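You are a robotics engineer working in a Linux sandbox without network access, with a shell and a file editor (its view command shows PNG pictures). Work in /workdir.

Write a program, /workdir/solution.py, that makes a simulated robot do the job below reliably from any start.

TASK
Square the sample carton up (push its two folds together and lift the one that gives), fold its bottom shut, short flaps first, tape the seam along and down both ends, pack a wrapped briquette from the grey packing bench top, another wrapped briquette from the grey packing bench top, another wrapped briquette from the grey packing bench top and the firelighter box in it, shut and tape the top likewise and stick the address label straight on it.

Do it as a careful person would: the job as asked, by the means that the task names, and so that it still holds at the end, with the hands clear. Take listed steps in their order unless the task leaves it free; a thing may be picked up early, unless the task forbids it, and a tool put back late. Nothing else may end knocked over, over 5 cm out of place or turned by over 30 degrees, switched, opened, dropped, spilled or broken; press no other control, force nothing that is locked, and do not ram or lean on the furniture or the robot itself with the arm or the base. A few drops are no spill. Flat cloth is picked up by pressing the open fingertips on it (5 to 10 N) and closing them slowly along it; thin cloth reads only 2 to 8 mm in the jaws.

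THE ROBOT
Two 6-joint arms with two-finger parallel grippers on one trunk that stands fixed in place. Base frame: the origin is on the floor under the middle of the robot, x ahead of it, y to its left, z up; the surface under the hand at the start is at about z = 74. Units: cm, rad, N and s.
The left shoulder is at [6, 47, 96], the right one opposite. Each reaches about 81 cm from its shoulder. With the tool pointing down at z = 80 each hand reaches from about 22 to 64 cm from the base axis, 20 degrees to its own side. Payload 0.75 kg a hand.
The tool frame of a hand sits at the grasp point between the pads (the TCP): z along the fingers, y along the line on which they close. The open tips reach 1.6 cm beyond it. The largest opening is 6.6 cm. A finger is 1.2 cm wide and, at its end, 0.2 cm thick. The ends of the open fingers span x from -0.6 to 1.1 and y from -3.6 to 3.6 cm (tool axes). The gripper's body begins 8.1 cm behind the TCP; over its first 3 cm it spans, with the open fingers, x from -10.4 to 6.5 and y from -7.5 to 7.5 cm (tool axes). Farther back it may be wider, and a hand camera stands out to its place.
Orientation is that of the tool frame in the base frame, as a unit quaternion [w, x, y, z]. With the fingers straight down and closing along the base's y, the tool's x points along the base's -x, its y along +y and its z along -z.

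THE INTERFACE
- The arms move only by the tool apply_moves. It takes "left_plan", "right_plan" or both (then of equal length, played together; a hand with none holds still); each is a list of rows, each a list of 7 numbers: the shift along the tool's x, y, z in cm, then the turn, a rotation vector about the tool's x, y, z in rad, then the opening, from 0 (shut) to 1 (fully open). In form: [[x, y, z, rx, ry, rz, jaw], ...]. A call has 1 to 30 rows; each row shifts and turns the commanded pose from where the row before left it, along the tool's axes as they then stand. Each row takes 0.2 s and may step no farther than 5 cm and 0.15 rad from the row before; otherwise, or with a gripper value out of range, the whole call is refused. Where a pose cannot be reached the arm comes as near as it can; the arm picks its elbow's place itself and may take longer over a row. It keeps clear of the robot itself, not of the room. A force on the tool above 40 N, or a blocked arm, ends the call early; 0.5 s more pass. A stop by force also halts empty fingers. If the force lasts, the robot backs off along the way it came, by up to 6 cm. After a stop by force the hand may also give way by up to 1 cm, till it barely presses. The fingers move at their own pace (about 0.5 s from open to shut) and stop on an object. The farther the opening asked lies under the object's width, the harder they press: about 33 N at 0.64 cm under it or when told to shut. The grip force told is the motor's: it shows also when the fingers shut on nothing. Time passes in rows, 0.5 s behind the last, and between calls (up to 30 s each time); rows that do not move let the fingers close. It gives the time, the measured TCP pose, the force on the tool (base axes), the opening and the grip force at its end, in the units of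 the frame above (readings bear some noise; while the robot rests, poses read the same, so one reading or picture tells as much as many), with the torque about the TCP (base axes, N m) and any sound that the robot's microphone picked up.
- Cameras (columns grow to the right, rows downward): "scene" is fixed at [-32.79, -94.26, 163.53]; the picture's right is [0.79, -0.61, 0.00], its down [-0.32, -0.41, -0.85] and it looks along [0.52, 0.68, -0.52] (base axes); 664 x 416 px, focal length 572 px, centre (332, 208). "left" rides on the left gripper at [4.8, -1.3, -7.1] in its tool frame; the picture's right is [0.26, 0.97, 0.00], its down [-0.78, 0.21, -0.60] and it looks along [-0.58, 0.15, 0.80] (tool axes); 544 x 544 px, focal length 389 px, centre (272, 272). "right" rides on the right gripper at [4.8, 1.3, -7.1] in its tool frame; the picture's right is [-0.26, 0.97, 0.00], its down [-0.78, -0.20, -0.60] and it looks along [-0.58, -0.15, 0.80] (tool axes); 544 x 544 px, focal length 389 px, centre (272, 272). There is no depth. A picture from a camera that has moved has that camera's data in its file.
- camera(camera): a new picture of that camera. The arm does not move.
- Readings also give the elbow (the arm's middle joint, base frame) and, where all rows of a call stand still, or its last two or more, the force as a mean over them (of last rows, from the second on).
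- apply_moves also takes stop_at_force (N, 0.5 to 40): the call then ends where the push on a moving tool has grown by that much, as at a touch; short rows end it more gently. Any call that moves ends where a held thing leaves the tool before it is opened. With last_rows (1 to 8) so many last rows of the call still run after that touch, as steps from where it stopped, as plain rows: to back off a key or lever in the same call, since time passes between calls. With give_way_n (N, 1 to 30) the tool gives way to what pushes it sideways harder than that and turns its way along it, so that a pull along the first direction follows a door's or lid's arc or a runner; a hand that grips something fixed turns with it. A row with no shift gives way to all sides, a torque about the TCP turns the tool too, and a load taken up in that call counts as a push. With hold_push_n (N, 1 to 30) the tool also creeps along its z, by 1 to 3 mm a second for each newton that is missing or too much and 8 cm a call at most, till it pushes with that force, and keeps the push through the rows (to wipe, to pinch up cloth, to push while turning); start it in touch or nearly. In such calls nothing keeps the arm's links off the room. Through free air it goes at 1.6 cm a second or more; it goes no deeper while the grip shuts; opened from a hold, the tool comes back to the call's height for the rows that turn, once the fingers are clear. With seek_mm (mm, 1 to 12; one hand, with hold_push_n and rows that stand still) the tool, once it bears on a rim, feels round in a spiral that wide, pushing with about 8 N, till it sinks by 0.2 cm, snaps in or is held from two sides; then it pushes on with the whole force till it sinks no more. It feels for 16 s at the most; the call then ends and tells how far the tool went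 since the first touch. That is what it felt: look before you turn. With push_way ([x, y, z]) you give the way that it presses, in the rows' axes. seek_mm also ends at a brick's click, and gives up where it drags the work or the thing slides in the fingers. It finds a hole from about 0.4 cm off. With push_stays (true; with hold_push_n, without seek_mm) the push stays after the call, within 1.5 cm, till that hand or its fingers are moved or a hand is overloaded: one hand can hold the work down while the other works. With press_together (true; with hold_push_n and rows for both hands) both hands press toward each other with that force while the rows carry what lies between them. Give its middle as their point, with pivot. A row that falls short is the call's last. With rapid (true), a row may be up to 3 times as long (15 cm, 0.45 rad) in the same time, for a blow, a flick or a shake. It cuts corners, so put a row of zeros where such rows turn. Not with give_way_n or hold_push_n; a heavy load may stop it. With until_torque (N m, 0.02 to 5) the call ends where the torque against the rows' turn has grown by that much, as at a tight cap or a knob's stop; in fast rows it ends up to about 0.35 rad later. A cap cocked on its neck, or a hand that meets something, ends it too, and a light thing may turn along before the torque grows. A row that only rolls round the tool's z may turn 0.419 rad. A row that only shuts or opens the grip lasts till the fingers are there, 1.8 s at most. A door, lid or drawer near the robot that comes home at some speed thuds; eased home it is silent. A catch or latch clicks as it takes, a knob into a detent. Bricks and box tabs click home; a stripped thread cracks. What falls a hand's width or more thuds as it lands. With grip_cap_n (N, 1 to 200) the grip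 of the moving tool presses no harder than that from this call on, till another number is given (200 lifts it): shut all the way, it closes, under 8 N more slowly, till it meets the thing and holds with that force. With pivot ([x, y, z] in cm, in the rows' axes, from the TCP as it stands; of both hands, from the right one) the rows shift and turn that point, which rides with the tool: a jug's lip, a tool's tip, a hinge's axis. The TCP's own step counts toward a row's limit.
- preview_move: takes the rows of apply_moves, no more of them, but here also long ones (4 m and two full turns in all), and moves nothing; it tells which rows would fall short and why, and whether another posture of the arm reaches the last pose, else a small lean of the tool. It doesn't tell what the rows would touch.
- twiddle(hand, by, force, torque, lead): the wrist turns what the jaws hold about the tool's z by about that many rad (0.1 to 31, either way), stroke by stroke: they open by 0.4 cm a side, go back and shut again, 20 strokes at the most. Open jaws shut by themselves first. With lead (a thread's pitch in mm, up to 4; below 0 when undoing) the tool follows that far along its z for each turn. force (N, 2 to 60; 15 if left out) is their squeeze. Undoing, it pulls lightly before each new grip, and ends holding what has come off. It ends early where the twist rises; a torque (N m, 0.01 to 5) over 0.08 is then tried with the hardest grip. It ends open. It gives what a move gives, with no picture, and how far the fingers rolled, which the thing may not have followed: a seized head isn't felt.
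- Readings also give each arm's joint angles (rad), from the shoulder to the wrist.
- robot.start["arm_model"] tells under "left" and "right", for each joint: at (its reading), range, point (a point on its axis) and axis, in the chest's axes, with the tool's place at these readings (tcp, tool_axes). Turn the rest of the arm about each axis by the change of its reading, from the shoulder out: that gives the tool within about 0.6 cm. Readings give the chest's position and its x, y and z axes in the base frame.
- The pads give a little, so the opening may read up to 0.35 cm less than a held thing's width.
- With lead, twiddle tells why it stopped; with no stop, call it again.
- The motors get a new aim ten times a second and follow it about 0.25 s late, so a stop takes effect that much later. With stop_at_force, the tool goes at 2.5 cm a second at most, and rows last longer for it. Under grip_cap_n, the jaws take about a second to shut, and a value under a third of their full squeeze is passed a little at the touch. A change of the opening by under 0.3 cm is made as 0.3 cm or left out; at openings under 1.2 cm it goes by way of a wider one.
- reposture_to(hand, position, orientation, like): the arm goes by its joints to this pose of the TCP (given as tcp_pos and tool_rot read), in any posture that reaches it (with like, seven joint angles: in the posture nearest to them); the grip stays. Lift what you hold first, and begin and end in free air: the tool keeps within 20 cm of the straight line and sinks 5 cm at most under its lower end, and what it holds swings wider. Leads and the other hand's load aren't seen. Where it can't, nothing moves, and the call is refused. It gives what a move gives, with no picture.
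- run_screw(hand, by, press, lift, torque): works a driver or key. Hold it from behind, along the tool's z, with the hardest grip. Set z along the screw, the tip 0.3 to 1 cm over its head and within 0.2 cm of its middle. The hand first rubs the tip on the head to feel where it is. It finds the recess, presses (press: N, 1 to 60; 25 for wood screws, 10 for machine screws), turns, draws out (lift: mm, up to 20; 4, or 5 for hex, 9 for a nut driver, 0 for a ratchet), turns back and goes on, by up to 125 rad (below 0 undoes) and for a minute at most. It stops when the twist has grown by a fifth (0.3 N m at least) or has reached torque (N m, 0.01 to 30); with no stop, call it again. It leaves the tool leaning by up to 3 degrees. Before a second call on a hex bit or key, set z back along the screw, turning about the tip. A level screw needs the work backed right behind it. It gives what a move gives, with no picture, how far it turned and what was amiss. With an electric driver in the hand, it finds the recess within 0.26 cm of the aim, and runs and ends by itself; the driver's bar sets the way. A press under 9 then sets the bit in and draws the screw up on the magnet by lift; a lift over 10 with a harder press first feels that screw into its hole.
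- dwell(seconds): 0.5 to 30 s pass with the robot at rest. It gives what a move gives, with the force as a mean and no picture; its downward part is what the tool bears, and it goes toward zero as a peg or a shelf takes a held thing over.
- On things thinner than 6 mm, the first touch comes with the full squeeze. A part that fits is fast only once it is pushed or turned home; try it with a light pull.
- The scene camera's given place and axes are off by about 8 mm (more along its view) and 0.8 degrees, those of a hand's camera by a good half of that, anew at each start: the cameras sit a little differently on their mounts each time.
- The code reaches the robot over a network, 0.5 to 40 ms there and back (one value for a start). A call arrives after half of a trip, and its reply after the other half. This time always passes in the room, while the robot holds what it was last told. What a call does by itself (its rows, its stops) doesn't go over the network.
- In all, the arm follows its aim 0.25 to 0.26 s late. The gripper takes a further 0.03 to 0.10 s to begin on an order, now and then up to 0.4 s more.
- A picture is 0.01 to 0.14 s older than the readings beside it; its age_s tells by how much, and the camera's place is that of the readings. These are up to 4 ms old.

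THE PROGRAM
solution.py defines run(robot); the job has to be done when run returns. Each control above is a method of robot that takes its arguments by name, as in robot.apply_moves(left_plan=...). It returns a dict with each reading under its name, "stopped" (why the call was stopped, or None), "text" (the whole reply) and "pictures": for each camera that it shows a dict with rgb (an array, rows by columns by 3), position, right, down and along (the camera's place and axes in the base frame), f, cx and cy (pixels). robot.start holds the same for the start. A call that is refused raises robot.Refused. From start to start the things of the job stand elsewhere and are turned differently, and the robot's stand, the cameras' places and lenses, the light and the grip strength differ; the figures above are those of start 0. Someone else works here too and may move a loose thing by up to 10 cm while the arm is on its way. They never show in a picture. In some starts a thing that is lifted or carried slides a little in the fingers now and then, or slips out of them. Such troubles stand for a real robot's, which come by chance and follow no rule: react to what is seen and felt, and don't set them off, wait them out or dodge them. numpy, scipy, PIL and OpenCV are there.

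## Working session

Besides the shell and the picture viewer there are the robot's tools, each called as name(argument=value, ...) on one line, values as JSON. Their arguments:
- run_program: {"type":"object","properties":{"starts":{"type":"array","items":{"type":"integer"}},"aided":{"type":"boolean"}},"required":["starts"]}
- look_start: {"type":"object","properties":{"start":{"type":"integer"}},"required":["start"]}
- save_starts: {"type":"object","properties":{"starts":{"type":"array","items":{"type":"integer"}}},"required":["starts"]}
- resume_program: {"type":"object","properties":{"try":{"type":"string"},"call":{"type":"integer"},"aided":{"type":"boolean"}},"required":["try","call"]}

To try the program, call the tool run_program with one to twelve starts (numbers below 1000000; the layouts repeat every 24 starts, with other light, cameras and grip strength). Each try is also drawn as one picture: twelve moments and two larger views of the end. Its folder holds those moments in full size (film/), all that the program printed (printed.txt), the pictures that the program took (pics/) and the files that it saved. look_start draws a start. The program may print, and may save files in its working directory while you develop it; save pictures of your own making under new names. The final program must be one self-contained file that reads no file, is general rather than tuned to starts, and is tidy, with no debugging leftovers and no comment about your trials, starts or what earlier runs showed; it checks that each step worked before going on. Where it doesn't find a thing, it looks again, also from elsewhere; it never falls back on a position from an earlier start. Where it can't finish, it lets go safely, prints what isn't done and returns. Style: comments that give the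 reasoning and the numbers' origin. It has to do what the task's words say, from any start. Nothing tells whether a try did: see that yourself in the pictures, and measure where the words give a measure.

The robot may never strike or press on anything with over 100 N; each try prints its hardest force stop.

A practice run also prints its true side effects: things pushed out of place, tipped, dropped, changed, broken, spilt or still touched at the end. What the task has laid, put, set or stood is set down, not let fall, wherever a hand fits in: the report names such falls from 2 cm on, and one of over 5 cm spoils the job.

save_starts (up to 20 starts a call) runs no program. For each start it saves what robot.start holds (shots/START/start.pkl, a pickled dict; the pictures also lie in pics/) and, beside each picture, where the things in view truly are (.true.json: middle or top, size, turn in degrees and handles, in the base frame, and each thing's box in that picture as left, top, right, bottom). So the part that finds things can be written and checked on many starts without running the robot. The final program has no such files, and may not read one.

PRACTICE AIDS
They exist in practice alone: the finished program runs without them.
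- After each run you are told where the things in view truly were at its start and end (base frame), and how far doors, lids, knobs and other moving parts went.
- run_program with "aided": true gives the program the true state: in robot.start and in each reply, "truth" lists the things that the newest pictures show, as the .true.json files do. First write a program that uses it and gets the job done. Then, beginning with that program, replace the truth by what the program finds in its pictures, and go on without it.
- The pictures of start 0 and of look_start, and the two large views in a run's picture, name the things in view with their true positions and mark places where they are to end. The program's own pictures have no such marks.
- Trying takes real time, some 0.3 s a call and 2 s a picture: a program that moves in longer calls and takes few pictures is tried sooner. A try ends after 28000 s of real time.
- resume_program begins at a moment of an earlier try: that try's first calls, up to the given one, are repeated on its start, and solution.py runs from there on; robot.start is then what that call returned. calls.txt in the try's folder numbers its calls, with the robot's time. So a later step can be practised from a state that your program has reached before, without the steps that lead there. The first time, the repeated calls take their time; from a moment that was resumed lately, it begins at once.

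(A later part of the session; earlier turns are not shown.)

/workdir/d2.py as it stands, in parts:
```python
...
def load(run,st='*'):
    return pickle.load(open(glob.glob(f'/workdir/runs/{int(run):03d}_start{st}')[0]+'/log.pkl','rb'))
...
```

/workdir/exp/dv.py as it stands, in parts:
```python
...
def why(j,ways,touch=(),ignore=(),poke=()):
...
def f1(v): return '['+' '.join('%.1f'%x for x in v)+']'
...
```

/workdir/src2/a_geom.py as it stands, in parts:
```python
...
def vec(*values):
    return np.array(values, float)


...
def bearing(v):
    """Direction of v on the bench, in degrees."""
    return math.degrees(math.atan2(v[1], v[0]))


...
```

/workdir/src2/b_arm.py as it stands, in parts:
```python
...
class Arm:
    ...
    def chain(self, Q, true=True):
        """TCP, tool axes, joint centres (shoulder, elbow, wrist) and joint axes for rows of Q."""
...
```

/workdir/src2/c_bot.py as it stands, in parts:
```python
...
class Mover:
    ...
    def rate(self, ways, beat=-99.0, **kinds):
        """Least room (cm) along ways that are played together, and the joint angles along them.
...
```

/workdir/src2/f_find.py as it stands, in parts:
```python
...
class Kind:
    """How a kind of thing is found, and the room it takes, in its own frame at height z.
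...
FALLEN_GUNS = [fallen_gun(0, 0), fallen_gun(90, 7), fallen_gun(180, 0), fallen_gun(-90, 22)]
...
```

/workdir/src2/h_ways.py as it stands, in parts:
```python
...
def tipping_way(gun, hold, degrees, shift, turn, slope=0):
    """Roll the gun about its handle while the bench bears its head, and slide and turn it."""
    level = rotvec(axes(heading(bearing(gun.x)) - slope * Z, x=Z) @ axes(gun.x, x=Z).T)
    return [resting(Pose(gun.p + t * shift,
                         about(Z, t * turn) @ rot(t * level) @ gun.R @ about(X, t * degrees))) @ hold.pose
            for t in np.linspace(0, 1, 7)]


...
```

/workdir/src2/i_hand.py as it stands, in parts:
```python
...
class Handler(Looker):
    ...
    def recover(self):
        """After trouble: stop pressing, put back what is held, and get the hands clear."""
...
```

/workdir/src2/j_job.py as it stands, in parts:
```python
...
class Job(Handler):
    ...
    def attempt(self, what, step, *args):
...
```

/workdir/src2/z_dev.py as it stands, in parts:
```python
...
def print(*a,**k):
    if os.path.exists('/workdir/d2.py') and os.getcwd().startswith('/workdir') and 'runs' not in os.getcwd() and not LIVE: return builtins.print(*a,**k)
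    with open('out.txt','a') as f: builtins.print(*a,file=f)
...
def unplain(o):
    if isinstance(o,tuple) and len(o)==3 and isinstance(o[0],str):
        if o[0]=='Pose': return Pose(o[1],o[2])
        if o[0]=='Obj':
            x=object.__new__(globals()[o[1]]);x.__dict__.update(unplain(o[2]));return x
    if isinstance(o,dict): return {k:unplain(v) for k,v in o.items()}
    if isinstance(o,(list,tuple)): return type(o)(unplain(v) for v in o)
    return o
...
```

resume_program(try="081_start104", call=291, aided=true)

```text
start 104: the program ran to its end; ended at 822 s after 69 calls; force stops 0; side effects: none; picture: runs/086_start104/film.png
truly, at the start (base frame, cm): wrapped briquette middle [27.1, -3.6, 75.9], turned -11.0 degrees; sample carton inside top [38.2, 26.5, 81.8], turned -90.0 degrees; wrapped briquette middle [32.7, -31.5, 75.9], turned -8.0 degrees; wrapped briquette middle [30.0, -14.3, 75.9], turned 30.0 degrees; firelighter box middle [38.2, -23.3, 75.5], turned 3.0 degrees; address label middle [42.7, -9.0, 81.5], turned -108.0 degrees; label feeder middle [45.1, -9.8, 77.7], turned -108.0 degrees; sample carton back bottom flap middle [33.9, 11.5, 75.1], turned to 0.0 degrees (shut 90.0, open 0.0); sample carton right bottom flap middle [34.3, 8.0, 74.4], turned to -0.0 degrees (shut 90.0, open 0.0); sample carton back wall middle [42.7, 11.5, 75.1], turned to 178.0 degrees (shut 90.0, open 0.0); sample carton right wall middle [42.8, 8.0, 74.4], turned to 2.0 degrees (shut 90.0, open 0.0); sample carton front bottom flap middle [33.8, 26.5, 74.2], turned to 0.0 degrees (shut 90.0, open 0.0); sample carton left bottom flap middle [34.2, 30.0, 74.8], turned to 0.0 degrees (shut 90.0, open 0.0); sample carton back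 top flap middle [51.6, 11.5, 75.1], turned to 0.0 degrees (shut 90.0, open 0.0); sample carton left wall middle [42.7, 30.0, 74.8], turned to 2.0 degrees (shut 90.0, open 0.0); sample carton front top flap middle [51.6, 26.5, 74.2], turned to 0.0 degrees (shut 90.0, open 0.0)
truly, at the end (base frame, cm): sample carton middle [29.3, 23.9, 86.6], turned -118.0 degrees; wrapped briquette middle [51.0, -22.3, 75.9], turned 0.0 degrees; sample carton inside top [36.1, 20.3, 91.1], turned -118.0 degrees; wrapped briquette middle [32.7, -31.5, 75.9], turned -8.0 degrees; wrapped briquette middle [30.0, -14.3, 75.9], turned 30.0 degrees; firelighter box middle [38.2, -23.3, 75.5], turned 3.0 degrees; address label middle [42.7, -9.0, 81.5], turned -108.0 degrees; sample carton back bottom flap middle [39.2, 17.9, 91.7], turned to 90.5 degrees (shut 90.0, open 0.0); sample carton right bottom flap middle [32.6, 13.4, 90.9], turned to 96.8 degrees (shut 90.0, open 0.0); sample carton back wall middle [42.6, 16.2, 86.6], turned to 92.6 degrees (shut 90.0, open 0.0); sample carton front bottom flap middle [32.7, 22.1, 91.7], turned to 90.3 degrees (shut 90.0, open 0.0); sample carton right wall middle [30.7, 10.1, 86.6], turned to 87.4 degrees (shut 90.0, open 0.0); sample carton left wall middle [41.1, 29.9, 86.6], turned to 87.4 degrees (shut 90.0, open 0.0); sample carton right top flap middle [30.7, 10.1, 78.2], turned to -0.0 degrees (shut 90.0, open 0.0); sample carton front top flap middle [29.3, 23.9, 77.8], turned to 0.7 degrees (shut 90.0, open 0.0); sample carton left top flap middle [41.1, 29.9, 78.2], turned to 0.0 degrees (shut 90.0, open 0.0)
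truly, parts that move: sample carton back bottom flap turns from 90 (shut) to 0 (open) degrees: 0 at the start, 0 to 90.5 on the way, 90.5 at the end; sample carton right bottom flap turns from 90 (shut) to 0 (open) degrees: -0 at the start, -0 to 96.8 on the way, 96.8 at the end; sample carton back wall turns from 90 (shut) to 0 (open) degrees: 178 at the start, 92.6 to 178 on the way, 92.6 at the end; sample carton right wall turns from 90 (shut) to 0 (open) degrees: 2 at the start, 2 to 87.4 on the way, 87.4 at the end; sample carton front bottom flap turns from 90 (shut) to 0 (open) degrees: 0 at the start, 0 to 90.3 on the way, 90.3 at the end; sample carton left bottom flap turns from 90 (shut) to 0 (open) degrees: 0 at the start, 0 to 96.9 on the way, 96.9 at the end; sample carton back top flap turns from 90 (shut) to 0 (open) degrees: 0 at the start, 0 to 0 on the way, 0 at the end; sample carton left wall turns from 90 (shut) to 0 (open) degrees: 2 at the start, 2 to 87.4 on the way, 87.4 at the end
```

```bash
cd /workdir && cut -c1-200 runs/086_start104/out.txt
```

```text
#292 reposture left [0.   0.01 0.   0.01 0.   0.   0.  ]
#293 reposture right [ 0.    0.02  0.    0.01 -0.    0.    0.  ]
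     kind 0 0.43 [49.7 44.9 76.9 12.2]
     kind 1 1.16 [50.0 43.4 78.8 16.6]
     kind 2 0.53 [51.7 42.9 76.4 17.5]
     kind 3 0.90 [50.0 43.3 79.0 16.3]
   roll the tape gun over [3, 1, 1, 0] 1.1  l/15:
     kind 0 1.28 [34.7 50.4 76.9 16.1]
     kind 1 0.70 [19.1 44.5 78.8 -165.5]
     kind 2 0.93 [17.8 45.6 76.4 -164.7]
     kind 3 0.70 [18.0 44.3 79.0 -166.4]
  #315 tape gun [26.2 46.2 16.0] 
   tip [3, -1, 10, 40] 0.4  l/21: bench r15 s17 0.4;
     kind 0 1.21 [26.9 62.5 76.9 58.0]
     kind 1 0.85 [29.3 64.2 78.8 60.5]
     kind 2 0.78 [26.4 62.8 76.4 75.7]
     kind 3 0.69 [18.2 47.3 79.0 -125.4]
  #332 tape gun [23.4 53.6 57.6] 
   tip [3, -1, 0, 0] -0.4  l/13: robot r3 s12 -0.4;
FLIPPED? 338
     kind 0 1.22 [24.5 63.1 76.9 64.8]
     kind 1 0.77 [25.9 63.9 78.8 69.4]
     kind 2 0.87 [17.0 47.0 76.4 -115.6]
     kind 3 0.71 [17.5 46.7 79.0 -119.8]
  #347 tape gun [22.0 53.8 64.8] 
  #350 tape gun [22.0 53.8 64.8] 
  NO ROOM grasp the tape gun [8]  l/4: robot r3 s11 -0.7;
  !! #350  < wrapped return_gun pick_gun gun_hold choose choose>
Trying to gun: there is no room to grasp the tape gun.
#351 reposture left [ 0.    0.    0.    0.01 -0.   -0.    0.  ]
#352 reposture right [ 0.    0.02  0.    0.01 -0.    0.    0.  ]
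  #355 tape gun [22.0 53.8 64.8] 
  #358 tape gun [22.0 53.8 64.7] 
  NO ROOM grasp the tape gun [8]  l/4: robot r3 s11 -0.6;
  !! #358  < wrapped return_gun pick_gun gun_hold choose choose>
Trying to gun: there is no room to grasp the tape gun.
#359 reposture left [ 0.    0.    0.    0.01 -0.   -0.    0.  ]
#360 reposture right [ 0.    0.02  0.    0.01 -0.    0.    0.  ]
```

```bash
cd /workdir && sed -n 33,41p runs/085_start104/out.txt | cut -c1-100; head -3 runs/085_start104/calls.txt | cut -c1-150; cat > exp/o.py <<'EOF'
ATTEMPTS=2
_l=Kind.likeliest
def lk(s,v,a):
    r=_l(s,v,a)
    if s in FALLEN_GUNS: print('     kind',FALLEN_GUNS.index(s),'%.2f'%r[0],f1([*r[2]@vec(9.34,1.7,0),bearing(r[2].x)]),*[(t['centre'],t['yaw'],t.get('tilt')) for t in [JJ[0].robot.fresh.get('red tape gun')] if t and s is FALLEN_GUNS[3]])
    return r
Kind.likeliest=lk;JJ=[];Job.loud=2
def main(j):
    JJ.append(j);j.robot.verbose=False;j.gun_fell=True;j.recover();j.attempt('gun',j.return_gun)
EOF
```

```text
#316 reposture left [ 0.    0.02  0.    0.    0.   -0.    0.  ]
#317 reposture right [ 0.    0.02  0.    0.01 -0.    0.    0.  ]
#318 l [46.8 49.2 83.7] d [-0.2  0.1 -0.4] r0.8 F [-1. -1. -4.] g 4.99  {'hardest press of base, tru
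#319 l [43.3 49.2 87.2] d [-0.2  0.  -0.4] r1.7 F [ 4. -2. -6.] g 5.05  {'hardest press of base, tru
#320 l [ 42.1  38.  106.3] d [ 0.   0.1 -0.2] r0.6 F [ 1. -0. -2.] g 6.55  {'hardest press of base, 
#321 l [ 41.4  36.2 107.9] d [-0.   0.  -0.2] r0.4 F [-0. -0. -2.] g 6.55  {'hardest press of base, 
#324 l [ 38.3  49.  104.5] d [ 0.2 -0.1  0. ] r0.3 F [5. 0. 1.] g 6.55  {'hardest press of base, tru
     kind 0 0.37 [52.6 56.4 76.9 -51.4]
     kind 1 0.34 [47.9 58.3 78.8 144.4]
1 0.8 s reposture_to
2 1.5 s reposture_to
3 4.3 s apply_moves
```

```bash
cd /workdir && ./m 85:104 319
```

```text
(no output)
```

resume_program(try="085_start104", call=319, aided=true)

```text
start 104: the program ran to its end; ended at 853 s after 55 calls; force stops 0; side effects: none; picture: runs/087_start104/film.png
truly, at the start (base frame, cm): wrapped briquette middle [27.1, -3.6, 75.9], turned -11.0 degrees; sample carton inside top [38.2, 26.5, 81.8], turned -90.0 degrees; wrapped briquette middle [32.7, -31.5, 75.9], turned -8.0 degrees; wrapped briquette middle [30.0, -14.3, 75.9], turned 30.0 degrees; firelighter box middle [38.2, -23.3, 75.5], turned 3.0 degrees; address label middle [42.7, -9.0, 81.5], turned -108.0 degrees; label feeder middle [45.1, -9.8, 77.7], turned -108.0 degrees; sample carton back bottom flap middle [33.9, 11.5, 75.1], turned to 0.0 degrees (shut 90.0, open 0.0); sample carton right bottom flap middle [34.3, 8.0, 74.4], turned to -0.0 degrees (shut 90.0, open 0.0); sample carton back wall middle [42.7, 11.5, 75.1], turned to 178.0 degrees (shut 90.0, open 0.0); sample carton right wall middle [42.8, 8.0, 74.4], turned to 2.0 degrees (shut 90.0, open 0.0); sample carton front bottom flap middle [33.8, 26.5, 74.2], turned to 0.0 degrees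 (shut 90.0, open 0.0); sample carton left bottom flap middle [34.2, 30.0, 74.8], turned to 0.0 degrees (shut 90.0, open 0.0); sample carton back top flap middle [51.6, 11.5, 75.1], turned to 0.0 degrees (shut 90.0, open 0.0); sample carton left wall middle [42.7, 30.0, 74.8], turned to 2.0 degrees (shut 90.0, open 0.0); sample carton front top flap middle [51.6, 26.5, 74.2], turned to 0.0 degrees (shut 90.0, open 0.0)
truly, at the end (base frame, cm): wrapped briquette middle [51.0, -22.3, 75.9], turned 0.0 degrees; sample carton inside top [34.5, 18.0, 91.1], turned -119.0 degrees; wrapped briquette middle [32.7, -31.5, 75.9], turned -8.0 degrees; wrapped briquette middle [30.0, -14.3, 75.9], turned 30.0 degrees; firelighter box middle [38.2, -23.3, 75.5], turned 3.0 degrees; address label middle [42.7, -9.0, 81.5], turned -108.0 degrees; sample carton back bottom flap middle [37.6, 15.6, 91.7], turned to 90.4 degrees (shut 90.0, open 0.0); sample carton right bottom flap middle [30.9, 11.1, 90.9], turned to 96.4 degrees (shut 90.0, open 0.0); sample carton back wall middle [40.9, 13.7, 86.6], turned to 92.6 degrees (shut 90.0, open 0.0); sample carton front bottom flap middle [31.1, 19.8, 91.7], turned to 90.4 degrees (shut 90.0, open 0.0); sample carton right wall middle [29.0, 7.9, 86.6], turned to 87.4 degrees (shut 90.0, open 0.0); sample carton left wall middle [39.7, 27.5, 86.6], turned to 87.4 degrees (shut 90.0, open 0.0); sample carton right top flap middle [29.0, 7.9, 78.2], turned to -0.0 degrees (shut 90.0, open 0.0); sample carton left top flap middle [39.7, 27.5, 78.2], turned to 0.0 degrees (shut 90.0, open 0.0); sample carton front top flap middle [27.8, 21.6, 77.8], turned to 1.0 degrees (shut 90.0, open 0.0); red tape gun middle [36.2, 50.5, 76.9],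 turned 18.0 degrees
truly, parts that move: sample carton back bottom flap turns from 90 (shut) to 0 (open) degrees: 0 at the start, 0 to 90.5 on the way, 90.4 at the end; sample carton right bottom flap turns from 90 (shut) to 0 (open) degrees: -0 at the start, -0 to 96.8 on the way, 96.4 at the end; sample carton back wall turns from 90 (shut) to 0 (open) degrees: 178 at the start, 92.6 to 178 on the way, 92.6 at the end; sample carton right wall turns from 90 (shut) to 0 (open) degrees: 2 at the start, 2 to 87.4 on the way, 87.4 at the end; sample carton front bottom flap turns from 90 (shut) to 0 (open) degrees: 0 at the start, 0 to 90.4 on the way, 90.4 at the end; sample carton left bottom flap turns from 90 (shut) to 0 (open) degrees: 0 at the start, 0 to 96.6 on the way, 96.6 at the end; sample carton back top flap turns from 90 (shut) to 0 (open) degrees: 0 at the start, 0 to 0 on the way, 0 at the end; sample carton left wall turns from 90 (shut) to 0 (open) degrees: 2 at the start, 2 to 87.4 on the way, 87.4 at the end
```

```bash
cd /workdir && cut -c1-200 runs/087_start104/out.txt
```

```text
#320 reposture left [ 0.    0.02  0.    0.    0.   -0.    0.  ]
#321 reposture right [ 0.    0.02  0.    0.01 -0.    0.    0.  ]
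#322 l [ 42.1  38.  106.2] d [ 0.   0.1 -0.1] r0.5 F [-0. -0. -3.] g 6.6  {'hardest press of base, trunk or arm so far': '34 N'}
#323 l [ 41.4  36.2 107.9] d [-0.1  0.1 -0.2] r0.4 F [-0. -2. -1.] g 6.6  {'hardest press of base, trunk or arm so far': '34 N'}
#326 l [ 38.3  49.  104.5] d [ 0.1 -0.1  0. ] r0.2 F [4. 0. 1.] g 6.6  {'hardest press of base, trunk or arm so far': '34 N'}
     kind 0 0.75 [31.0 56.6 76.9 157.6]
     kind 1 0.69 [31.6 57.5 78.8 163.0]
     kind 2 1.06 [48.8 49.6 76.4 -21.7]
     kind 3 0.42 [31.3 56.8 79.0 165.9] ([48.5, 49.5, 76.7], -23.0, 176)
   roll the tape gun over [3, 1, 0.5, -4] 0.4  l/21: bench r15 s17 0.4;
#329 l [43.5 53.5 84.1] d [-0.   0.   0.1] r0.2 F [-0.  1.  2.] g 4.99  {'hardest press of base, trunk or arm so far': '34 N'}
#330 l [43.5 53.5 77.1] d [-0.   0.1  0.1] r0.3 F [0. 1. 2.] g 4.99  {'hardest press of base, trunk or arm so far': '34 N'}
#331 l [43.5 53.5 77.1] d [-0.1 -0.  -0. ] r0.4 F [ 0.  0. 11.] g 2.17  {'hardest press of base, trunk or arm so far': '34 N'}
#332 l [38.4 48.1 82.8] d [-0.1 -0.  -0. ] r0.8 F [ 1.  1. -2.] g 2.17  {'hardest press of base, trunk or arm so far': '34 N'}
#333 l [37.3 46.9 83.2] d [-0. -0. -0.] r0.9 F [ 2.  0. -2.] g 2.17  {'hardest press of base, trunk or arm so far': '34 N'}
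#334 l [37.3 46.9 83.2] d [-0.1 -0.1 -0.1] r0.2 F [ 3.  0. -2.] g 3.0  {'hardest press of base, trunk or arm so far': '34 N'}
#335 l [26.5 47.2 85.6] d [ 0.1  0.1 -0.1] r0.4 F [ 2.  1. -6.] g 3.0  {'hardest press of base, trunk or arm so far': '34 N'}
#336 l [ 34.5  58.1 116.4] d [-0.1 -0.1 -0.1] r0.2 F [ 1. -0. -1.] g 6.6  {'hardest press of base, trunk or arm so far': '34 N'}
#337 l [ 34.6  39.6 113.5] d [-0.1  0.1  0. ] r0.1 F [ 0. -0. -1.] g 6.6  {'hardest press of base, trunk or arm so far': '34 N'}
#340 l [ 31.4  52.2 110.1] d [-0.   0.  -0.1] r0.1 F [3. 1. 2.] g 6.6  {'hardest press of base, trunk or arm so far': '34 N'}
     kind 0 0.73 [20.7 62.2 76.9 145.0]
     kind 1 1.22 [36.1 54.1 78.8 -35.7]
     kind 2 0.75 [22.8 65.0 76.4 144.8]
     kind 3 0.99 [36.0 54.2 79.0 -35.4]
   roll the tape gun over [3, -1, 0.5, -4] 0.5  l/13: room r12 s25 0.5;
#343 l [31.2 57.7 84.1] d [-0.1  0.1 -0. ] r0.3 F [ 0. -1. -0.] g 4.99  {'hardest press of base, trunk or arm so far': '34 N'}
#344 l [31.2 57.7 77.1] d [-0.2 -0.1 -0.1] r0.4 F [1. 0. 1.] g 4.99  {'hardest press of base, trunk or arm so far': '34 N'}
#345 l [31.2 57.7 77.1] d [-0.1 -0.1 -0.1] r0.0 F [1. 1. 8.] g 3.38  {'hardest press of base, trunk or arm so far': '34 N'}
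#346 l [31.5 48.8 79. ] d [ 0.1  0.2 -0. ] r0.8 F [-2. -0. -0.] g 3.38  {'hardest press of base, trunk or arm so far': '34 N'}
#347 l [31.5 48.8 79. ] d [ 0.1  0.2 -0. ] r0.9 F [ 0. -0. -0.] g 4.96  {'hardest press of base, trunk or arm so far': '34 N'}
#348 l [33.  53.7 82.1] d [-0.   0.  -0.1] r0.2 F [-0. -1. -2.] g 4.96  {'hardest press of base, trunk or arm so far': '34 N'}
#349 l [31.2 50.6 85.7] d [-0.1 -0.1 -0.1] r0.3 F [ 3.  2. -2.] g 4.96  {'hardest press of base, trunk or arm so far': '34 N'}
#350 l [ 28.6  41.1 109.6] d [-0.2  0.   0. ] r0.3 F [ 1.  0. -2.] g 6.57  {'hardest press of base, trunk or arm so far': '34 N'}
#353 l [ 25.5  53.9 106.2] d [-0.2 -0.1  0. ] r0.4 F [3. 1. 1.] g 6.57  {'hardest press of base, trunk or arm so far': '34 N'}
     kind 0 1.26 [37.9 49.4 76.9 4.9]
     kind 1 0.84 [37.7 47.5 78.8 4.1]
     kind 2 0.82 [20.4 47.9 76.4 -175.8]
     kind 3 0.57 [37.8 47.5 79.0 4.1]
#356 l [ 25.5  46.8 101.7] d [-0.2 -0.   0.2] r0.6 F [ 1. -0.  2.] g 6.57  {'hardest press of base, trunk or arm so far': '34 N'}
  #358 tape gun [28.7 46.9 4.4] err [0.1 0.1 0.4]
#359 l [ 25.5  46.8 101.7] d [-0.2 -0.   0.2] r0.5 F [2. 1. 1.] g 6.57  {'hardest press of base, trunk or arm so far': '34 N'}
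  #361 tape gun [28.7 46.9 4.4] err [0.1 0.1 0.4]
   grasp the tape gun [-8] 2.2  l/4:
#362 l [34.3 47.3 84.9] d [-0.1  0.  -0.1] r0.3 F [0. 0. 2.] g 5.47  {'hardest press of base, trunk or arm so far': '34 N'}
#365 l [34.6 47.3 77.9] d [-0.1  0.1 -0.1] r0.6 F [0. 0. 2.] g 5.47  {'hardest press of base, trunk or arm so far': '34 N'}
#366 l [34.6 47.3 77.9] d [-0.1  0.  -0.1] r0.8 F [1. 1. 4.] g 2.29  {'hardest press of base, trunk or arm so far': '34 N'}
#367 l [34.3 47.3 84.9] d [-0.4  0.  -0.4] r0.8 F [-0.  0. -7.] g 2.17  {'hardest press of base, trunk or arm so far': '34 N'}
   grasp the tape gun [0] 2.9  l/4:
#368 l [33.3 47.7 85. ] d [-0.3 -0.  -0.3] r0.8 F [ 4.  1. -6.] g 2.17  {'hardest press of base, trunk or arm so far': '34 N'}
#369 l [33.6 47.8 78. ] d [-0.1 -0.1  0. ] r0.2 F [ 0. -1.  1.] g 2.17  {'hardest press of base, trunk or arm so far': '34 N'}
#370 l [33.6 47.8 78. ] d [-0.3  0.  -0.1] r0.2 F [0. 0. 1.] g 3.57  {'hardest press of base, trunk or arm so far': '34 N'}
#371 l [33.3 47.7 85. ] d [-0.1  0.  -0.1] r0.3 F [ 0.  0. -3.] g 3.57  {'hardest press of base, trunk or arm so far': '34 N'}
#372 l [ 24.8  46.  101.8] d [-0.2 -0.  -0.1] r0.2 F [ 0.  1. -2.] g 6.57  {'hardest press of base, trunk or arm so far': '34 N'}
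  #374 tape gun [28.0 46.0 18.1] 
```

```bash
cd /workdir && printf 'ATTEMPTS=3\nUPTO=7\nVERB=(5,)\nJob.loud=2\n' > exp/o.py && ./m 81:101 219
```

```text
(no output)
```

resume_program(try="081_start101", call=219, aided=true)

```text
start 101: the program ran to its end; ended at 561 s after 55 calls; force stops 0; side effects: order gun is still touched; picture: runs/088_start101/film.png
truly, at the start (base frame, cm): wrapped briquette middle [40.6, -33.5, 75.9], turned -116.0 degrees; sample carton inside top [26.9, 27.9, 81.8], turned -77.0 degrees; wrapped briquette middle [30.6, -17.7, 75.9], turned -5.0 degrees; wrapped briquette middle [26.8, -2.2, 75.9], turned 12.0 degrees; firelighter box middle [43.0, -22.2, 75.5], turned 2.0 degrees; address label middle [45.1, -7.6, 81.5], turned -107.0 degrees; label feeder middle [47.6, -8.3, 77.7], turned -107.0 degrees; sample carton back wall middle [34.5, 14.2, 75.1], turned to 178.0 degrees (shut 90.0, open 0.0); sample carton back top flap middle [43.1, 16.1, 75.1], turned to 0.0 degrees (shut 90.0, open 0.0); sample carton left wall middle [30.4, 32.3, 74.8], turned to 2.0 degrees (shut 90.0, open 0.0); sample carton front top flap middle [39.9, 30.8, 74.2], turned to 0.0 degrees (shut 90.0, open 0.0); sample carton right wall middle [35.2, 10.8, 74.4], turned to 2.0 degrees (shut 90.0, open 0.0); sample carton left top flap middle [38.7, 34.1, 74.8], turned to 0.0 degrees (shut 90.0, open 0.0); sample carton back bottom flap middle [25.8, 12.3, 75.1], turned to 0.0 degrees (shut 90.0, open 0.0); sample carton right top flap middle [43.5, 12.6, 74.4], turned to -0.0 degrees (shut 90.0, open 0.0); sample carton front bottom flap middle [22.5, 26.9, 74.2], turned to 0.0 degrees (shut 90.0, open 0.0)
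truly, at the end (base frame, cm): sample carton middle [29.5, 24.1, 86.6], turned -119.0 degrees; wrapped briquette middle [26.3, -8.4, 75.9], turned 151.0 degrees; sample carton inside top [36.2, 20.4, 91.1], turned -119.0 degrees; wrapped briquette middle [30.6, -17.7, 75.9], turned -5.0 degrees; firelighter box middle [43.0, -22.2, 75.5], turned 2.0 degrees; address label middle [45.1, -7.6, 81.5], turned -107.0 degrees; wrapped briquette middle [40.6, -33.5, 75.9], turned -116.0 degrees; red tape gun middle [43.8, 29.0, 113.1], turned -51.0 degrees; sample carton right bottom flap middle [32.6, 13.7, 90.8], turned to 97.4 degrees (shut 90.0, open 0.0); sample carton back bottom flap middle [40.1, 17.9, 94.0], turned to 53.1 degrees (shut 90.0, open 0.0); sample carton right wall middle [30.7, 10.5, 86.6], turned to 88.6 degrees (shut 90.0, open 0.0); sample carton front bottom flap middle [32.2, 22.6, 94.0], turned to 53.4 degrees (shut 90.0, open 0.0); sample carton left bottom flap middle [39.6, 26.8, 90.9], turned to 96.1 degrees (shut 90.0, open 0.0); sample carton left wall middle [41.5, 30.0, 86.6], turned to 88.6 degrees (shut 90.0, open 0.0); sample carton back wall middle [42.8, 16.4, 86.6], turned to 91.4 degrees (shut 90.0, open 0.0); sample carton right top flap middle [30.7, 10.5, 78.2], turned to -0.0 degrees (shut 90.0, open 0.0)
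truly, parts that move: sample carton back wall turns from 90 (shut) to 0 (open) degrees: 178 at the start, 91.4 to 178 on the way, 91.4 at the end; sample carton back top flap turns from 90 (shut) to 0 (open) degrees: 0 at the start, 0 to 1.4 on the way, 1.4 at the end; sample carton left wall turns from 90 (shut) to 0 (open) degrees: 2 at the start, 2 to 88.6 on the way, 88.6 at the end; sample carton front top flap turns from 90 (shut) to 0 (open) degrees: 0 at the start, 0 to 0.7 on the way, 0.7 at the end; sample carton right wall turns from 90 (shut) to 0 (open) degrees: 2 at the start, 2 to 88.6 on the way, 88.6 at the end; sample carton left top flap turns from 90 (shut) to 0 (open) degrees: 0 at the start, 0 to 0 on the way, -0 at the end; sample carton back bottom flap turns from 90 (shut) to 0 (open) degrees: 0 at the start, 0 to 53.1 on the way, 53.1 at the end; sample carton right top flap turns from 90 (shut) to 0 (open) degrees: -0 at the start, -0 to -0 on the way, -0 at the end
```

```bash
cd /workdir && cut -c1-130 runs/088_start101/out.txt | sed "s/{'hardest.*//" | head -120
```

```text
== 5 tack the bottom shut @219 t=493.3
#220 r [ 30.2  -0.7 104.8] d [ 0.2 -0.1 -0.3] r0.4 F [4. 4. 2.] g 6.58  
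#223 l [ 39.9  39.1 105.2] d [-0.  -0.1 -0. ] r0.4 F [-4. -1. -1.] g 6.58  
  #225 carton [36.4 19.8 60.5] 88 [54 86 54 87] sh 0.86 err [0.3 -0.5 0.0 -0.6] true 89 [53 96 53 97]
#226 l [33.  49.5 99.8] d [-0.  -0.2 -0.1] r0.4 F [4. 1. 1.] g 6.58  
  #228 tape gun [36.4 48.7 23.5] err [0.4 -0.5 -0.5]
   grasp the tape gun [0] 3.6  l/4:
#229 l [41.6 51.  84.9] d [-0.2 -0.2 -0.1] r0.6 F [-0.  0.  2.] g 5.49  
#232 l [41.9 51.1 77.9] d [-0.3 -0.2  0. ] r0.5 F [-0.  1.  2.] g 5.49  
#233 l [41.9 51.1 77.9] d [-0.3 -0.3 -0.1] r0.5 F [-1.  0.  5.] g 2.17  
#234 l [41.6 51.  84.9] d [-0.3 -0.2 -0.5] r1.1 F [-0.  0. -7.] g 2.2  
   grasp the tape gun [0] 3.7  l/4:
#235 l [ 45.8  35.1 119.4] d [ 0.3 -0.2 -1. ] r2.0 F [ 4. -1. -3.] g 2.17  
#236 l [ 42.3  32.2 116.9] d [ 0.2 -0.3 -0.8] r1.7 F [ 3. -1. -2.] g 2.17  
#237 l [ 42.3  32.2 116.9] d [-0.1 -0.3 -0.6] r1.0 F [ 3. -1. -4.] g 2.17  
#238 r [ 30.3   2.8 109.7] d [ 0.2 -0.1 -0.3] r0.4 F [3. 4. 0.] g 6.58  
  !! #240  < wrapped tack take_gun>
Trying to tack the bottom shut: the tape gun has turned in the fingers.
#241 reposture left [ 0.    0.01  0.    0.01 -0.    0.    0.  ]
#242 reposture right [ 0.    0.01  0.    0.01 -0.   -0.    0.  ]
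  NO ROOM tip the tape gun [0, 0]  l/11: joint5 r6 -25.1; wrist -255.1;
#243 r [ 30.2  -0.7 104.8] d [0.  0.  0.1] r0.4 F [-2. -3. -1.] g 6.58  
  #245 carton [36.5 19.7 60.3] 89 [54 84 55 87] sh 0.86 err [0.4 -0.5 0.0 -0.9] true 89 [53 96 53 97]
#246 l [ 42.5  32.2 116.9] d [ 0.1 -0.1 -0.9] r1.9 F [-3.  0. -5.] g 2.17  
#247 l [ 42.5  32.2 116.9] d [ 0.2  0.  -0.4] r0.6 F [-2.  1. -4.] g 2.17  
#248 r [ 30.3   2.8 109.7] d [-0.   0.2 -0.3] r0.5 F [ 3.  4. -1.] g 6.58  
  !! #250  < wrapped tack take_gun>
Trying to tack the bottom shut: the tape gun has turned in the fingers.
#251 reposture left [ 0.    0.01  0.    0.01 -0.    0.    0.  ]
#252 reposture right [ 0.    0.01  0.    0.01 -0.   -0.    0.  ]
  NO ROOM tip the tape gun [0, 0]  l/11: joint5 r6 -25.1; wrist -255.1;
#253 r [ 30.1  -0.7 104.8] d [-0.1 -0.1  0.2] r0.4 F [-2. -3. -2.] g 6.58  
  #255 carton [36.5 19.7 60.4] 89 [54 84 55 87] sh 0.88 err [0.4 -0.5 0.0 -0.7] true 89 [53 96 53 97]
#256 l [ 42.4  32.2 116.9] d [ 0.2 -0.  -0.7] r1.6 F [ 3. -2. -3.] g 2.17  
#257 l [ 42.4  32.2 116.9] d [ 0.   0.  -0.5] r0.8 F [ 2.  1. -5.] g 2.17  
#258 r [ 30.3   2.8 109.7] d [-0.  -0.  -0.2] r0.4 F [3. 4. 0.] g 6.58  
  !! #260  < wrapped tack take_gun>
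Trying to tack the bottom shut: the tape gun has turned in the fingers.
#261 reposture left [ 0.    0.01  0.    0.01 -0.    0.    0.  ]
#262 reposture right [ 0.    0.01  0.    0.01 -0.   -0.    0.  ]
  NO ROOM tip the tape gun [0, 0]  l/11: joint5 r6 -25.1; wrist -255.1;
GAVE UP
#263 reposture left [ 0.    0.01  0.    0.01 -0.    0.    0.  ]
#264 reposture right [ 0.    0.01  0.    0.01 -0.   -0.    0.  ]
  NO ROOM tip the tape gun [0, 0]  l/11: joint5 r6 -25.1; wrist -255.1;
  !! #264  < wrapped finish recover put lifting_way plan choose choose>
Trying to finish: there is no room to tip the tape gun.
#265 reposture left [ 0.    0.01  0.    0.01 -0.    0.    0.  ]
#266 reposture right [ 0.    0.01  0.    0.01 -0.   -0.    0.  ]
  NO ROOM tip the tape gun [0, 0]  l/11: joint5 r6 -25.1; wrist -255.1;
#267 reposture left [ 0.    0.01  0.    0.01 -0.    0.    0.  ]
#268 reposture right [ 0.    0.01  0.    0.01 -0.   -0.    0.  ]
  NO ROOM tip the tape gun [0, 0]  l/11: joint5 r6 -25.1; wrist -255.1;
  !! #268  < wrapped finish recover put lifting_way plan choose choose>
Trying to finish: there is no room to tip the tape gun.
#269 reposture left [ 0.    0.01  0.    0.01 -0.    0.    0.  ]
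#270 reposture right [ 0.    0.01  0.    0.01 -0.   -0.    0.  ]
  NO ROOM tip the tape gun [0, 0]  l/11: joint5 r6 -25.1; wrist -255.1;
#271 reposture left [ 0.    0.01  0.    0.01 -0.    0.    0.  ]
#272 reposture right [ 0.    0.01  0.    0.01 -0.   -0.    0.  ]
  NO ROOM tip the tape gun [0, 0]  l/11: joint5 r6 -25.1; wrist -255.1;
  !! #272  < wrapped finish recover put lifting_way plan choose choose>
Trying to finish: there is no room to tip the tape gun.
#273 reposture left [ 0.    0.01  0.    0.01 -0.    0.    0.  ]
#274 reposture right [ 0.    0.01  0.    0.01 -0.   -0.    0.  ]
  NO ROOM tip the tape gun [0, 0]  l/11: joint5 r6 -25.1; wrist -255.1;
END 274 560.6
```

```bash
cd /workdir && cat py; cat src2/b_arm.py | sed -n 1,178p | grep -v "^$" | head -150; cat tmp/hg.py | head -20
```

```text
#!/bin/bash
PYTHONPATH=/workdir:$PYTHONPATH OMP_NUM_THREADS=1 OPENBLAS_NUM_THREADS=1 exec python3 "$@"
# ----------------------------------------------------------------------------------------------
# One arm: kinematics, joint errors and a hull of spheres
# ----------------------------------------------------------------------------------------------
# Link lengths, the elbow's offset angle and the joint ranges are those of
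# robot.start["arm_model"]. Its third joint is fixed, which leaves six.
UPPER_ARM, FOREARM, HAND, ELBOW_OFFSET = 30.585, 30.0, 19.97, 0.1959
JOINT_LOW = vec(-3.054, -1.815, 0.035, -3.054, -1.832, -3.054)
JOINT_HIGH = vec(3.054, 1.2217, 3.106, 3.054, 2.199, 3.054)
OPEN = 6.6  # widest opening of the jaws
# The servos stop short by a dead band and sag under the arm's weight. Both were fitted to the
# difference between commanded and read joint angles in free air, and are added to each command.
DEAD_BAND = np.radians([0.12, 0.53, 0.42, 0.18, 0.18, 0.15])
SAG_PER_NM = np.radians([0, 0.15, 0.13, 0.5, 0.3, 0])
# Under a push they give way like springs (fitted to the torque readings). A hand presses with a
# chosen force, and stays in place, when its command lies that much beyond what it touches.
GIVE_PER_NM = np.radians([0.8, 0.2, 0.25, 0.9, 0.45, 5.0])
# Spheres (x, y, z, radius) round the gripper in the tool frame, measured in pictures that one
# hand took of the other. A finger's y counts outward from its pad.
FINGER = vec((.25, .1, 1.15, .5), (.2, .5, -.3, .9), (.9, 1.2, -2.3, 1), (-.8, 1.2, -2.3, 1),
             (1.8, 1.55, -4.5, 1.2), (-1.7, 1.55, -4.5, 1.2))
BODY = vec(*[(0, y, -8.4, 1.8) for y in (-6.2, -3.7, -1.2, 1.2, 3.7, 6.2)],  # rail
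           *[(x, y, z, 1.9) for x, z in ((-10, -11), (-7.6, -11.9)) for y in (-.8, .8)],  # mount
           (-5, 0, -12, 1.6), (-1.2, 0, -11.3, 3), (0, 0, -15.5, 3.8), (0, 0, -20, 3.6))  # motors
TOOL_IN_WRIST = np.column_stack([-Z, Y, X])
def spin(axis, angles):
    """Rotations about a coordinate axis (0, 1 or 2), one for each angle."""
    i, j = (axis + 1) % 3, (axis + 2) % 3
    R = np.zeros((len(angles), 3, 3))
    R[:, axis, axis] = 1
    R[:, i, i] = R[:, j, j] = np.cos(angles)
    R[:, j, i] = np.sin(angles)
    R[:, i, j] = -R[:, j, i]
    return R
class Arm:
    """Joint angles are always the motors' readings; poses are true ones, as far as calibrated."""
    def __init__(self, hand):
        self.hand = hand
        self.side = 1.0 if hand == "left" else -1.0
        self.sign = vec(-self.side, 1, 1, -self.side, 1, -self.side)  # the left arm is mirrored
        self.shoulder = vec(6, 47 * self.side, 96)
        self.offset = np.zeros(6)  # true joint angles less the readings
        self.shift = np.zeros(3)  # true place of the shoulder less the given one
        self.mount = self.camera = None  # the camera's given and true pose in the tool frame
        self.cast = np.zeros(2)  # how warm and how red the grey bench looks to that camera
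        self.q = None  # where the arm was last sent
        self.gap = OPEN  # the opening last asked for
        self.load = np.zeros((0, 4))  # spheres round what the hand holds, in the tool frame
        self.push = np.zeros(6)  # the force (N) and torque (N cm) it was last told to exert
        self.sent = None  # the pose the robot has as its command
        self.trend = np.zeros(6)  # each joint's last direction, for the dead band
    def chain(self, Q, true=True):
        """TCP, tool axes, joint centres (shoulder, elbow, wrist) and joint axes for rows of Q."""
        a = (np.atleast_2d(Q) + self.offset * true) * self.sign
        shoulder = np.tile(self.shoulder + self.shift * true, (len(a), 1))
        waist = spin(2, a[:, 0])
        elbow = shoulder + UPPER_ARM * (waist @ spin(1, a[:, 1] + ELBOW_OFFSET))[:, :, 2]
        fore = waist @ spin(1, a[:, 1] + a[:, 2] - np.pi / 2) @ spin(0, a[:, 3])
        wrist = elbow + FOREARM * fore[:, :, 0]
        R = fore @ spin(1, a[:, 4]) @ spin(0, a[:, 5]) @ TOOL_IN_WRIST
        joint_axes = np.stack([waist[:, :, 2], waist[:, :, 1], waist[:, :, 1], fore[:, :, 0],
                               fore[:, :, 1], R[:, :, 2]], 1) * self.sign[:, None]
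        return wrist + HAND * R[:, :, 2], R, (shoulder, elbow, wrist), joint_axes
    def tool(self, q=None, true=True):
        p, R = self.chain(self.q if q is None else q, true)[:2]
        return Pose(p[0], R[0])
    def sag(self, q, push=np.zeros(6)):
        """How far each joint gives under a push and the links' weights (kg, of a ViperX 300)."""
        p, R, centres, joint_axes = self.chain(q, False)
        (s, e, w), z = [c[0] for c in centres], R[0, :, 2]
        joints, torque = np.array([s, s, e, w, w, w]), np.zeros(6)
        links = ((.79, s + .68 * (e - s)), (.32, e + .35 * (w - e)), (.41, e + .84 * (w - e)),
                 (.115, w + 4.7 * z), (.6, w + 11 * z))
        for n, (mass, centre) in enumerate(links, 2):
            torque[:n] += mass * .0981 * np.cross(centre - joints[:n], joint_axes[0, :n])[:, 2]
        pushing = ((np.cross(p - joints, push[:3]) + push[3:]) * joint_axes[0]).sum(1) / 100
        return SAG_PER_NM * torque - GIVE_PER_NM * pushing
    def solve(self, P, R, roll=None, flip=1):
        """Joint angles along the tool places P and axes R, without a jump of the wrist.
        The forearm's roll goes on from `roll`, else `flip` picks one of the two wrist postures.
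        Where the wrist is nearly straight the roll follows only in part: an exact answer
        would spin it round for the sake of a degree.
        """
        z = R[:, :, 2]
        for _ in range(2):
            w = P - HAND * z - self.shoulder - self.shift
            d = np.clip(norm(w), 1, UPPER_ARM + FOREARM - 1e-6)
            slope = np.arctan2(np.hypot(w[:, 0], w[:, 1]), w[:, 2])
            upper = slope - np.arccos((UPPER_ARM**2 + d * d - FOREARM**2) / (2 * UPPER_ARM * d))
            lower = slope + np.arccos((FOREARM**2 + d * d - UPPER_ARM**2) / (2 * FOREARM * d))
            waist = np.arctan2(w[:, 1], w[:, 0])
            fore = spin(2, waist) @ spin(1, lower - np.pi / 2)
            M = fore.transpose(0, 2, 1) @ R @ TOOL_IN_WRIST.T
            exact = np.arctan2(flip * M[:, 1, 0], -flip * M[:, 2, 0])
            now = exact[0] if roll is None else (roll + self.offset[3]) * self.sign[3]
            rolls = np.zeros(len(P))
            for i, bent in enumerate(1 - M[:, 0, 0] ** 2):
                now += ((exact[i] - now + np.pi / 2) % np.pi - np.pi / 2) * min(1, bent / .12**2)
                rolls[i] = now
            pitch = np.arctan2(M[:, 1, 0] * np.sin(rolls) - M[:, 2, 0] * np.cos(rolls), M[:, 0, 0])
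            wrist = spin(0, rolls) @ spin(1, pitch)
            z = (fore @ wrist)[:, :, 0]
        rest = wrist.transpose(0, 2, 1) @ M
        twist = np.unwrap(np.arctan2(rest[:, 2, 1] - rest[:, 1, 2], rest[:, 1, 1] + rest[:, 2, 2]))
        upper -= ELBOW_OFFSET
        angles = np.column_stack([waist, upper, lower - upper, rolls, pitch, twist])
        return angles * self.sign - self.offset
    def spheres(self, Q, gap):
        """Centres (rows of Q, spheres, 3) and radii: the fingers, the body, the arm, the load."""
        p, R, (shoulder, elbow, wrist), _ = self.chain(Q)
        lens = vec((5.2, -1.4 * self.side, -8, 1.3))
        parts = np.vstack([FINGER, FINGER * vec(1, -1, 1, 1), BODY, lens, self.load])
        local = np.tile(parts[:, :3], (len(p), 1, 1))
        local[:, :FINGERS, 1] += np.reshape(gap, (-1, 1)) / 2 * np.sign(parts[:FINGERS, 1])
        centres = p[:, None] + local @ R.transpose(0, 2, 1)
        links = [elbow + t * (wrist - elbow) for t in (0, .2, .4, .55, .7, .85)]
        links += [shoulder + t * (elbow - shoulder) for t in (.6, .8)]
        n = len(parts) - len(self.load)
        return (np.concatenate([centres[:, :n], np.stack(links, 1), centres[:, n:]], 1),
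                np.r_[parts[:n, 3], np.full(len(links), 3.4), parts[n:, 3]])
FINGERS = 2 * len(FINGER)  # so many of an arm's spheres are the fingers'
ARM = FINGERS + len(BODY) + 9  # and so many its own, before those of its load
def joint_room(Q):
    """Least angle left to a joint's end. The elbow's is 0.3 rad short of the stretched arm."""
    low = JOINT_LOW.copy()
    low[2] = ELBOW_OFFSET + 0.3
    return np.minimum(Q - low, JOINT_HIGH - Q).min()
def wrist_room(Q):
    """A nearly straight wrist counts as little room (cm); one at an end, or spinning, as none."""
    spinning = np.abs(np.diff(Q[:, 3])).max(initial=0)
    to_end = np.minimum(Q - JOINT_LOW, JOINT_HIGH - Q)[:, 3:].min()
    return min(0.6 + 5 * np.abs(Q[:, 4]).min(), 6 * (0.75 - spinning), 200 * (to_end - .02))
class Aim:
    """A point of a hand's way: its pose, its opening (None: as before) and the force it exerts."""
    def __init__(self, pose, gap=None, force=(0, 0, 0), at=(0, 0, 0)):
        self.pose, self.gap = pose, gap
        self.push = np.r_[force, np.cross(pose.R @ at, force)]
def interpolate(ways, step, turn):
    """Cut lists of aims, one for each hand and played together, into rows: P, R, gaps, pushes."""
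    count = max(len(way) for way in ways.values())
    ways = {hand: way + way[-1:] * (count - len(way)) for hand, way in ways.items()}
    rows = {hand: [(a.pose.p, a.pose.R, a.gap, a.push)] for hand, (a, *_) in ways.items()}
    for k in range(1, count):
        legs = {hand: (b.pose.p - a.pose.p, rotvec(a.pose.R.T @ b.pose.R), b.push - a.push)
                for hand, way in ways.items() for a, b in [way[k - 1:k + 1]]}
        n = max(1, *(math.ceil(max(norm(d) / step, norm(v) / turn, norm(f[:3]) / 3))
                     for d, v, f in legs.values()))
        for hand, (d, v, f) in legs.items():
            a, b = ways[hand][k - 1:k + 1]
            rows[hand] += [(a.pose.p + d * t, a.pose.R @ rot(v * t), b.gap, a.push + f * t)
                           for t in np.arange(1, n + 1) / n]
exec(open('/workdir/d2.py').read())
ims=[];SH=[]
_fit=fit
def fit(views,shape,*a,**k):
    r=_fit(views,shape,*a,**k);SH[:]=[r,shape(0*r[0]),shape(r[0])];return r
for a in sys.argv[1:]:
    run,st,n=a.split(':');(st,P),=batch(int(run),st);p,S=[x for x in P if x[0]['n']==int(n)][0];v=pv(p,S);v.mask(load=False)
    A=unplain(S['arms'])['left'];T=A.tool(np.delete(p['read']['left_joint angles'],2))
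    try: fit_held_gun(v,T,GUN_HOLD.pose.inv())
    except Trouble as e: print(e)
    print(SH[0]);ims.append(draw(v,SH[2],draw(v,SH[1]),(0,255,255)));ims.append(np.uint8(255*v.kind('warm')))
sheet(ims,2,scale=.9)
```

```bash
cd /workdir && cat d2.py | head -40; cat > tmp/wg.py <<'EOF'
exec(open('/workdir/d2.py').read())
S=pickle.load(open('runs/088_start101/log.pkl','rb'))['states']
for n in (232,234,235,237): print(n,unplain(S[n]['arms'])['left'].q)
class R: start={};Refused=Exception
j=Job(R());j.__dict__.update(unplain(S[234]));j.reply={'left_finger_gap':2.2,'right_finger_gap':6.6}
name,hold,pose=j.held['left'];goal=unplain(S[235]['arms'])['left'].q;A=j.arms['left']
for deg in (-65,65):
  for aside,turn in itertools.product((0,6),(-40,0,40,70)):
    w=tipping_way(pose,hold,deg,-aside*Y,turn);W={'left':w+[w[-1]+8*Z]};r,P=j.rate(W,touch=('bench',));Q=P['left']
    print(deg,aside,turn,why(j,W,touch=('bench',)),Q[-1],Q[::2,5],A.chain(np.linspace(Q[-1],goal,7))[1][:,2,2])
EOF
./py tmp/wg.py
```

```text
import glob,pickle,sys,json
from PIL import Image,ImageDraw
for _f in sorted(glob.glob('/workdir/src2/*.py'))+['/workdir/exp/dv.py']: exec(compile(open(_f).read(),_f,'exec'))
def load(run,st='*'):
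    return pickle.load(open(glob.glob(f'/workdir/runs/{int(run):03d}_start{st}')[0]+'/log.pkl','rb'))
def sheet(ims,cols,name='a.png',scale=1.,labels=None):
    ims=[cv2.resize(np.ascontiguousarray(i),None,fx=scale,fy=scale,interpolation=cv2.INTER_AREA if scale<1 else cv2.INTER_CUBIC) for i in ims]
    h=max(i.shape[0] for i in ims);w=max(i.shape[1] for i in ims);S=np.zeros((h*-(-len(ims)//cols),w*cols,3),np.uint8)
    for k,i in enumerate(ims):
        if i.ndim==2: i=np.dstack([i]*3)
        if labels: cv2.putText(i,str(labels[k]),(3,14),0,.5,(0,255,0),1)
        S[k//cols*h:k//cols*h+i.shape[0],k%cols*w:k%cols*w+i.shape[1]]=i
    Image.fromarray(S).save('/workdir/tmp/'+name)
class Fake:
    class Refused(Exception): pass
def jobat(run,call,st='*'):
    L=load(run,st);r=Fake();r.start=[x[2] for x in L['log'] if x[0]<=call][-1]
    j=object.__new__(globals().get('Job',Mover));Mover.__init__(j,r);j.__dict__.update(unplain(L['states'][call]));return j
def mkviews(run,st,j=None,sel=None):
    L=load(run,st);V=[]
    arms=j.arms if j else unplain(L['states'][max(L['states'])])['arms']
    for p in L['pics']:
        h=p['cam']
        if h=='scene' or (sel and not sel(p)): continue
        r=p['read'];q=lambda h:np.delete(r[h+'_joint angles'],2);o=OTHER[h]
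        if arms[h].camera is None: arms[h].camera=arms[h].tool(q(h),False).inv()@Pose(p['position'],axes(p['along'],x=p['right']))
        v=View(p,arms[h],q(h),r[h+'_finger_gap'],arms[o].spheres(q(o),r[o+'_finger_gap']));v.truth=p['truth'];v.n=p['n'];v.pic=p;V.append(v)
    return V
def masked(v):
    im=v.rgb.copy();im[cv2.morphologyEx(v.free,cv2.MORPH_GRADIENT,np.ones((3,3)))>0]=(0,255,0);return np.clip(im,0,255).astype(np.uint8)
def prep(V):
    arms=[[v.arm for v in V if v.arm.hand==h][0] for h in HANDS]
    for a in arms:
        a.mount=a.camera;T=np.hstack([v.tones()[:2,v.free>0][:,::50] for v in V[:6] if v.arm is a]);a.cast=np.median(T[:,T[0]<np.median(T[0])],1)
    return arms
def truths(V):
    T={};B={}
    for v in V:
        for t in v.truth or []:
            if t['name']=='wrapped briquette': B[tuple(t['centre'])]=t
232 [-0.12  0.38  2.1  -0.03  0.62 -2.87]
234 [-0.11  0.2   2.07 -0.03  0.84 -2.88]
235 [ 0.21 -0.46  2.2  -0.99 -0.17  1.25]
237 [ 0.22 -0.51  2.33 -1.03 -0.35  1.43]
-65 0 -40  l/17: joint3 r16 -17.9; wrist -182.5; [-0.44  0.57  1.68  3.95 -1.72 -0.97] [ 0.27 -0.21 -0.59 -0.83 -0.97 -1.05 -1.1  -1.04 -0.97] [-0.42 -0.88 -0.72 -0.17  0.23  0.19 -0.06]
-65 0 0  l/11: joint5 r6 -25.1; wrist -254.9; [-0.67  0.33  2.12  1.14  1.37 -4.09] [-2.87 -3.6  -4.06 -4.31 -4.2  -4.09] [-0.42 -0.77 -0.94 -0.89 -0.66 -0.34 -0.06]
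-65 0 40  l/17: joint5 r12 -32.0; wrist -324.1; [-0.76  0.04  2.61  1.71  1.02 -4.25] [-2.87 -3.15 -3.47 -3.8  -4.12 -4.41 -4.65 -4.47 -4.25] [-0.42 -0.69 -0.85 -0.84 -0.63 -0.32 -0.06]
-65 0 70  l/17: joint5 r12 -36.0; wrist -363.9; robot r12 s25 -2.2; room r13 s44 0.2; [-0.48 -0.19  2.91  2.66  0.77 -4.58] [-2.87 -3.07 -3.36 -3.8  -4.3  -4.68 -4.85 -4.75 -4.58] [-0.42 -0.55 -0.7  -0.73 -0.58 -0.3  -0.06]
-65 6 -40  l/17: joint3 r16 -19.6; wrist -199.8; [-0.31  0.51  1.78  4.03 -1.62 -0.94] [ 0.27 -0.19 -0.56 -0.8  -0.94 -1.04 -1.09 -1.02 -0.94] [-0.42 -0.9  -0.77 -0.23  0.18  0.16 -0.06]
-65 6 0  l/11: joint5 r6 -26.4; wrist -267.7; [-0.51  0.26  2.25  1.26  1.26 -4.11] [-2.87 -3.57 -4.06 -4.37 -4.25 -4.11] [-0.42 -0.75 -0.92 -0.88 -0.65 -0.33 -0.06]
-65 6 40  l/17: joint5 r12 -34.3; wrist -347.3; [-0.52 -0.04  2.73  1.97  0.92 -4.33] [-2.87 -3.12 -3.43 -3.8  -4.17 -4.5  -4.77 -4.58 -4.33] [-0.42 -0.65 -0.81 -0.81 -0.61 -0.32 -0.06]
-65 6 70  l/17: joint5 r16 -36.5; wrist -368.9; robot r12 s25 -2.2; [ 0.02 -0.24  2.96  3.34  0.74 -4.88] [-2.87 -3.04 -3.32 -3.82 -4.41 -4.76 -4.75 -4.8  -4.88] [-0.42 -0.44 -0.58 -0.67 -0.56 -0.29 -0.06]
65 0 -40  l/17: carton r10 s25 -3.7; [ 0.53  0.41  2.13 -1.17  1.33 -2.21] [-2.87 -2.66 -2.5  -2.38 -2.26 -2.13 -2.   -2.1  -2.21] [-0.42 -0.61 -0.69 -0.67 -0.54 -0.33 -0.06]
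65 0 0  l/11: [ 0.3   0.63  1.69 -0.81  1.71 -2.22] [-2.87 -2.38 -2.19 -2.1  -2.16 -2.22] [-0.42 -0.64 -0.74 -0.71 -0.56 -0.33 -0.06]
65 0 40  l/17: [ 0.04  0.76  1.42 -0.48  2.02 -2.02] [-2.87 -2.48 -2.26 -2.12 -2.04 -1.99 -1.95 -1.99 -2.02] [-0.42 -0.69 -0.81 -0.78 -0.6  -0.34 -0.06]
65 0 70  l/17: room r12 s45 0.2; [-0.17  0.76  1.42 -0.17  2.1  -1.75] [-2.87 -2.42 -2.16 -2.   -1.89 -1.8  -1.72 -1.73 -1.75] [-0.42 -0.74 -0.89 -0.85 -0.65 -0.36 -0.06]
65 6 -40  l/17: carton r10 s25 -3.5; leaflet r12 s45 0.9; [ 0.67  0.48  1.98 -1.06  1.44 -2.24] [-2.87 -2.63 -2.47 -2.35 -2.25 -2.15 -2.07 -2.15 -2.24] [-0.42 -0.61 -0.7  -0.68 -0.54 -0.33 -0.06]
65 6 0  l/11: carton r6 s32 -2.3; [ 0.43  0.68  1.58 -0.73  1.81 -2.19] [-2.87 -2.35 -2.15 -2.09 -2.14 -2.19] [-0.42 -0.65 -0.75 -0.72 -0.57 -0.33 -0.06]
65 6 40  l/17: [ 0.16  0.78  1.39 -0.37  2.07 -1.93] [-2.87 -2.46 -2.22 -2.08 -1.99 -1.92 -1.88 -1.9  -1.93] [-0.42 -0.71 -0.84 -0.8  -0.62 -0.35 -0.06]
65 6 70  l/17: [-0.05  0.75  1.45 -0.05  2.09 -1.63] [-2.87 -2.4  -2.12 -1.95 -1.83 -1.73 -1.63 -1.63 -1.63] [-0.42 -0.76 -0.92 -0.88 -0.67 -0.36 -0.06]
```

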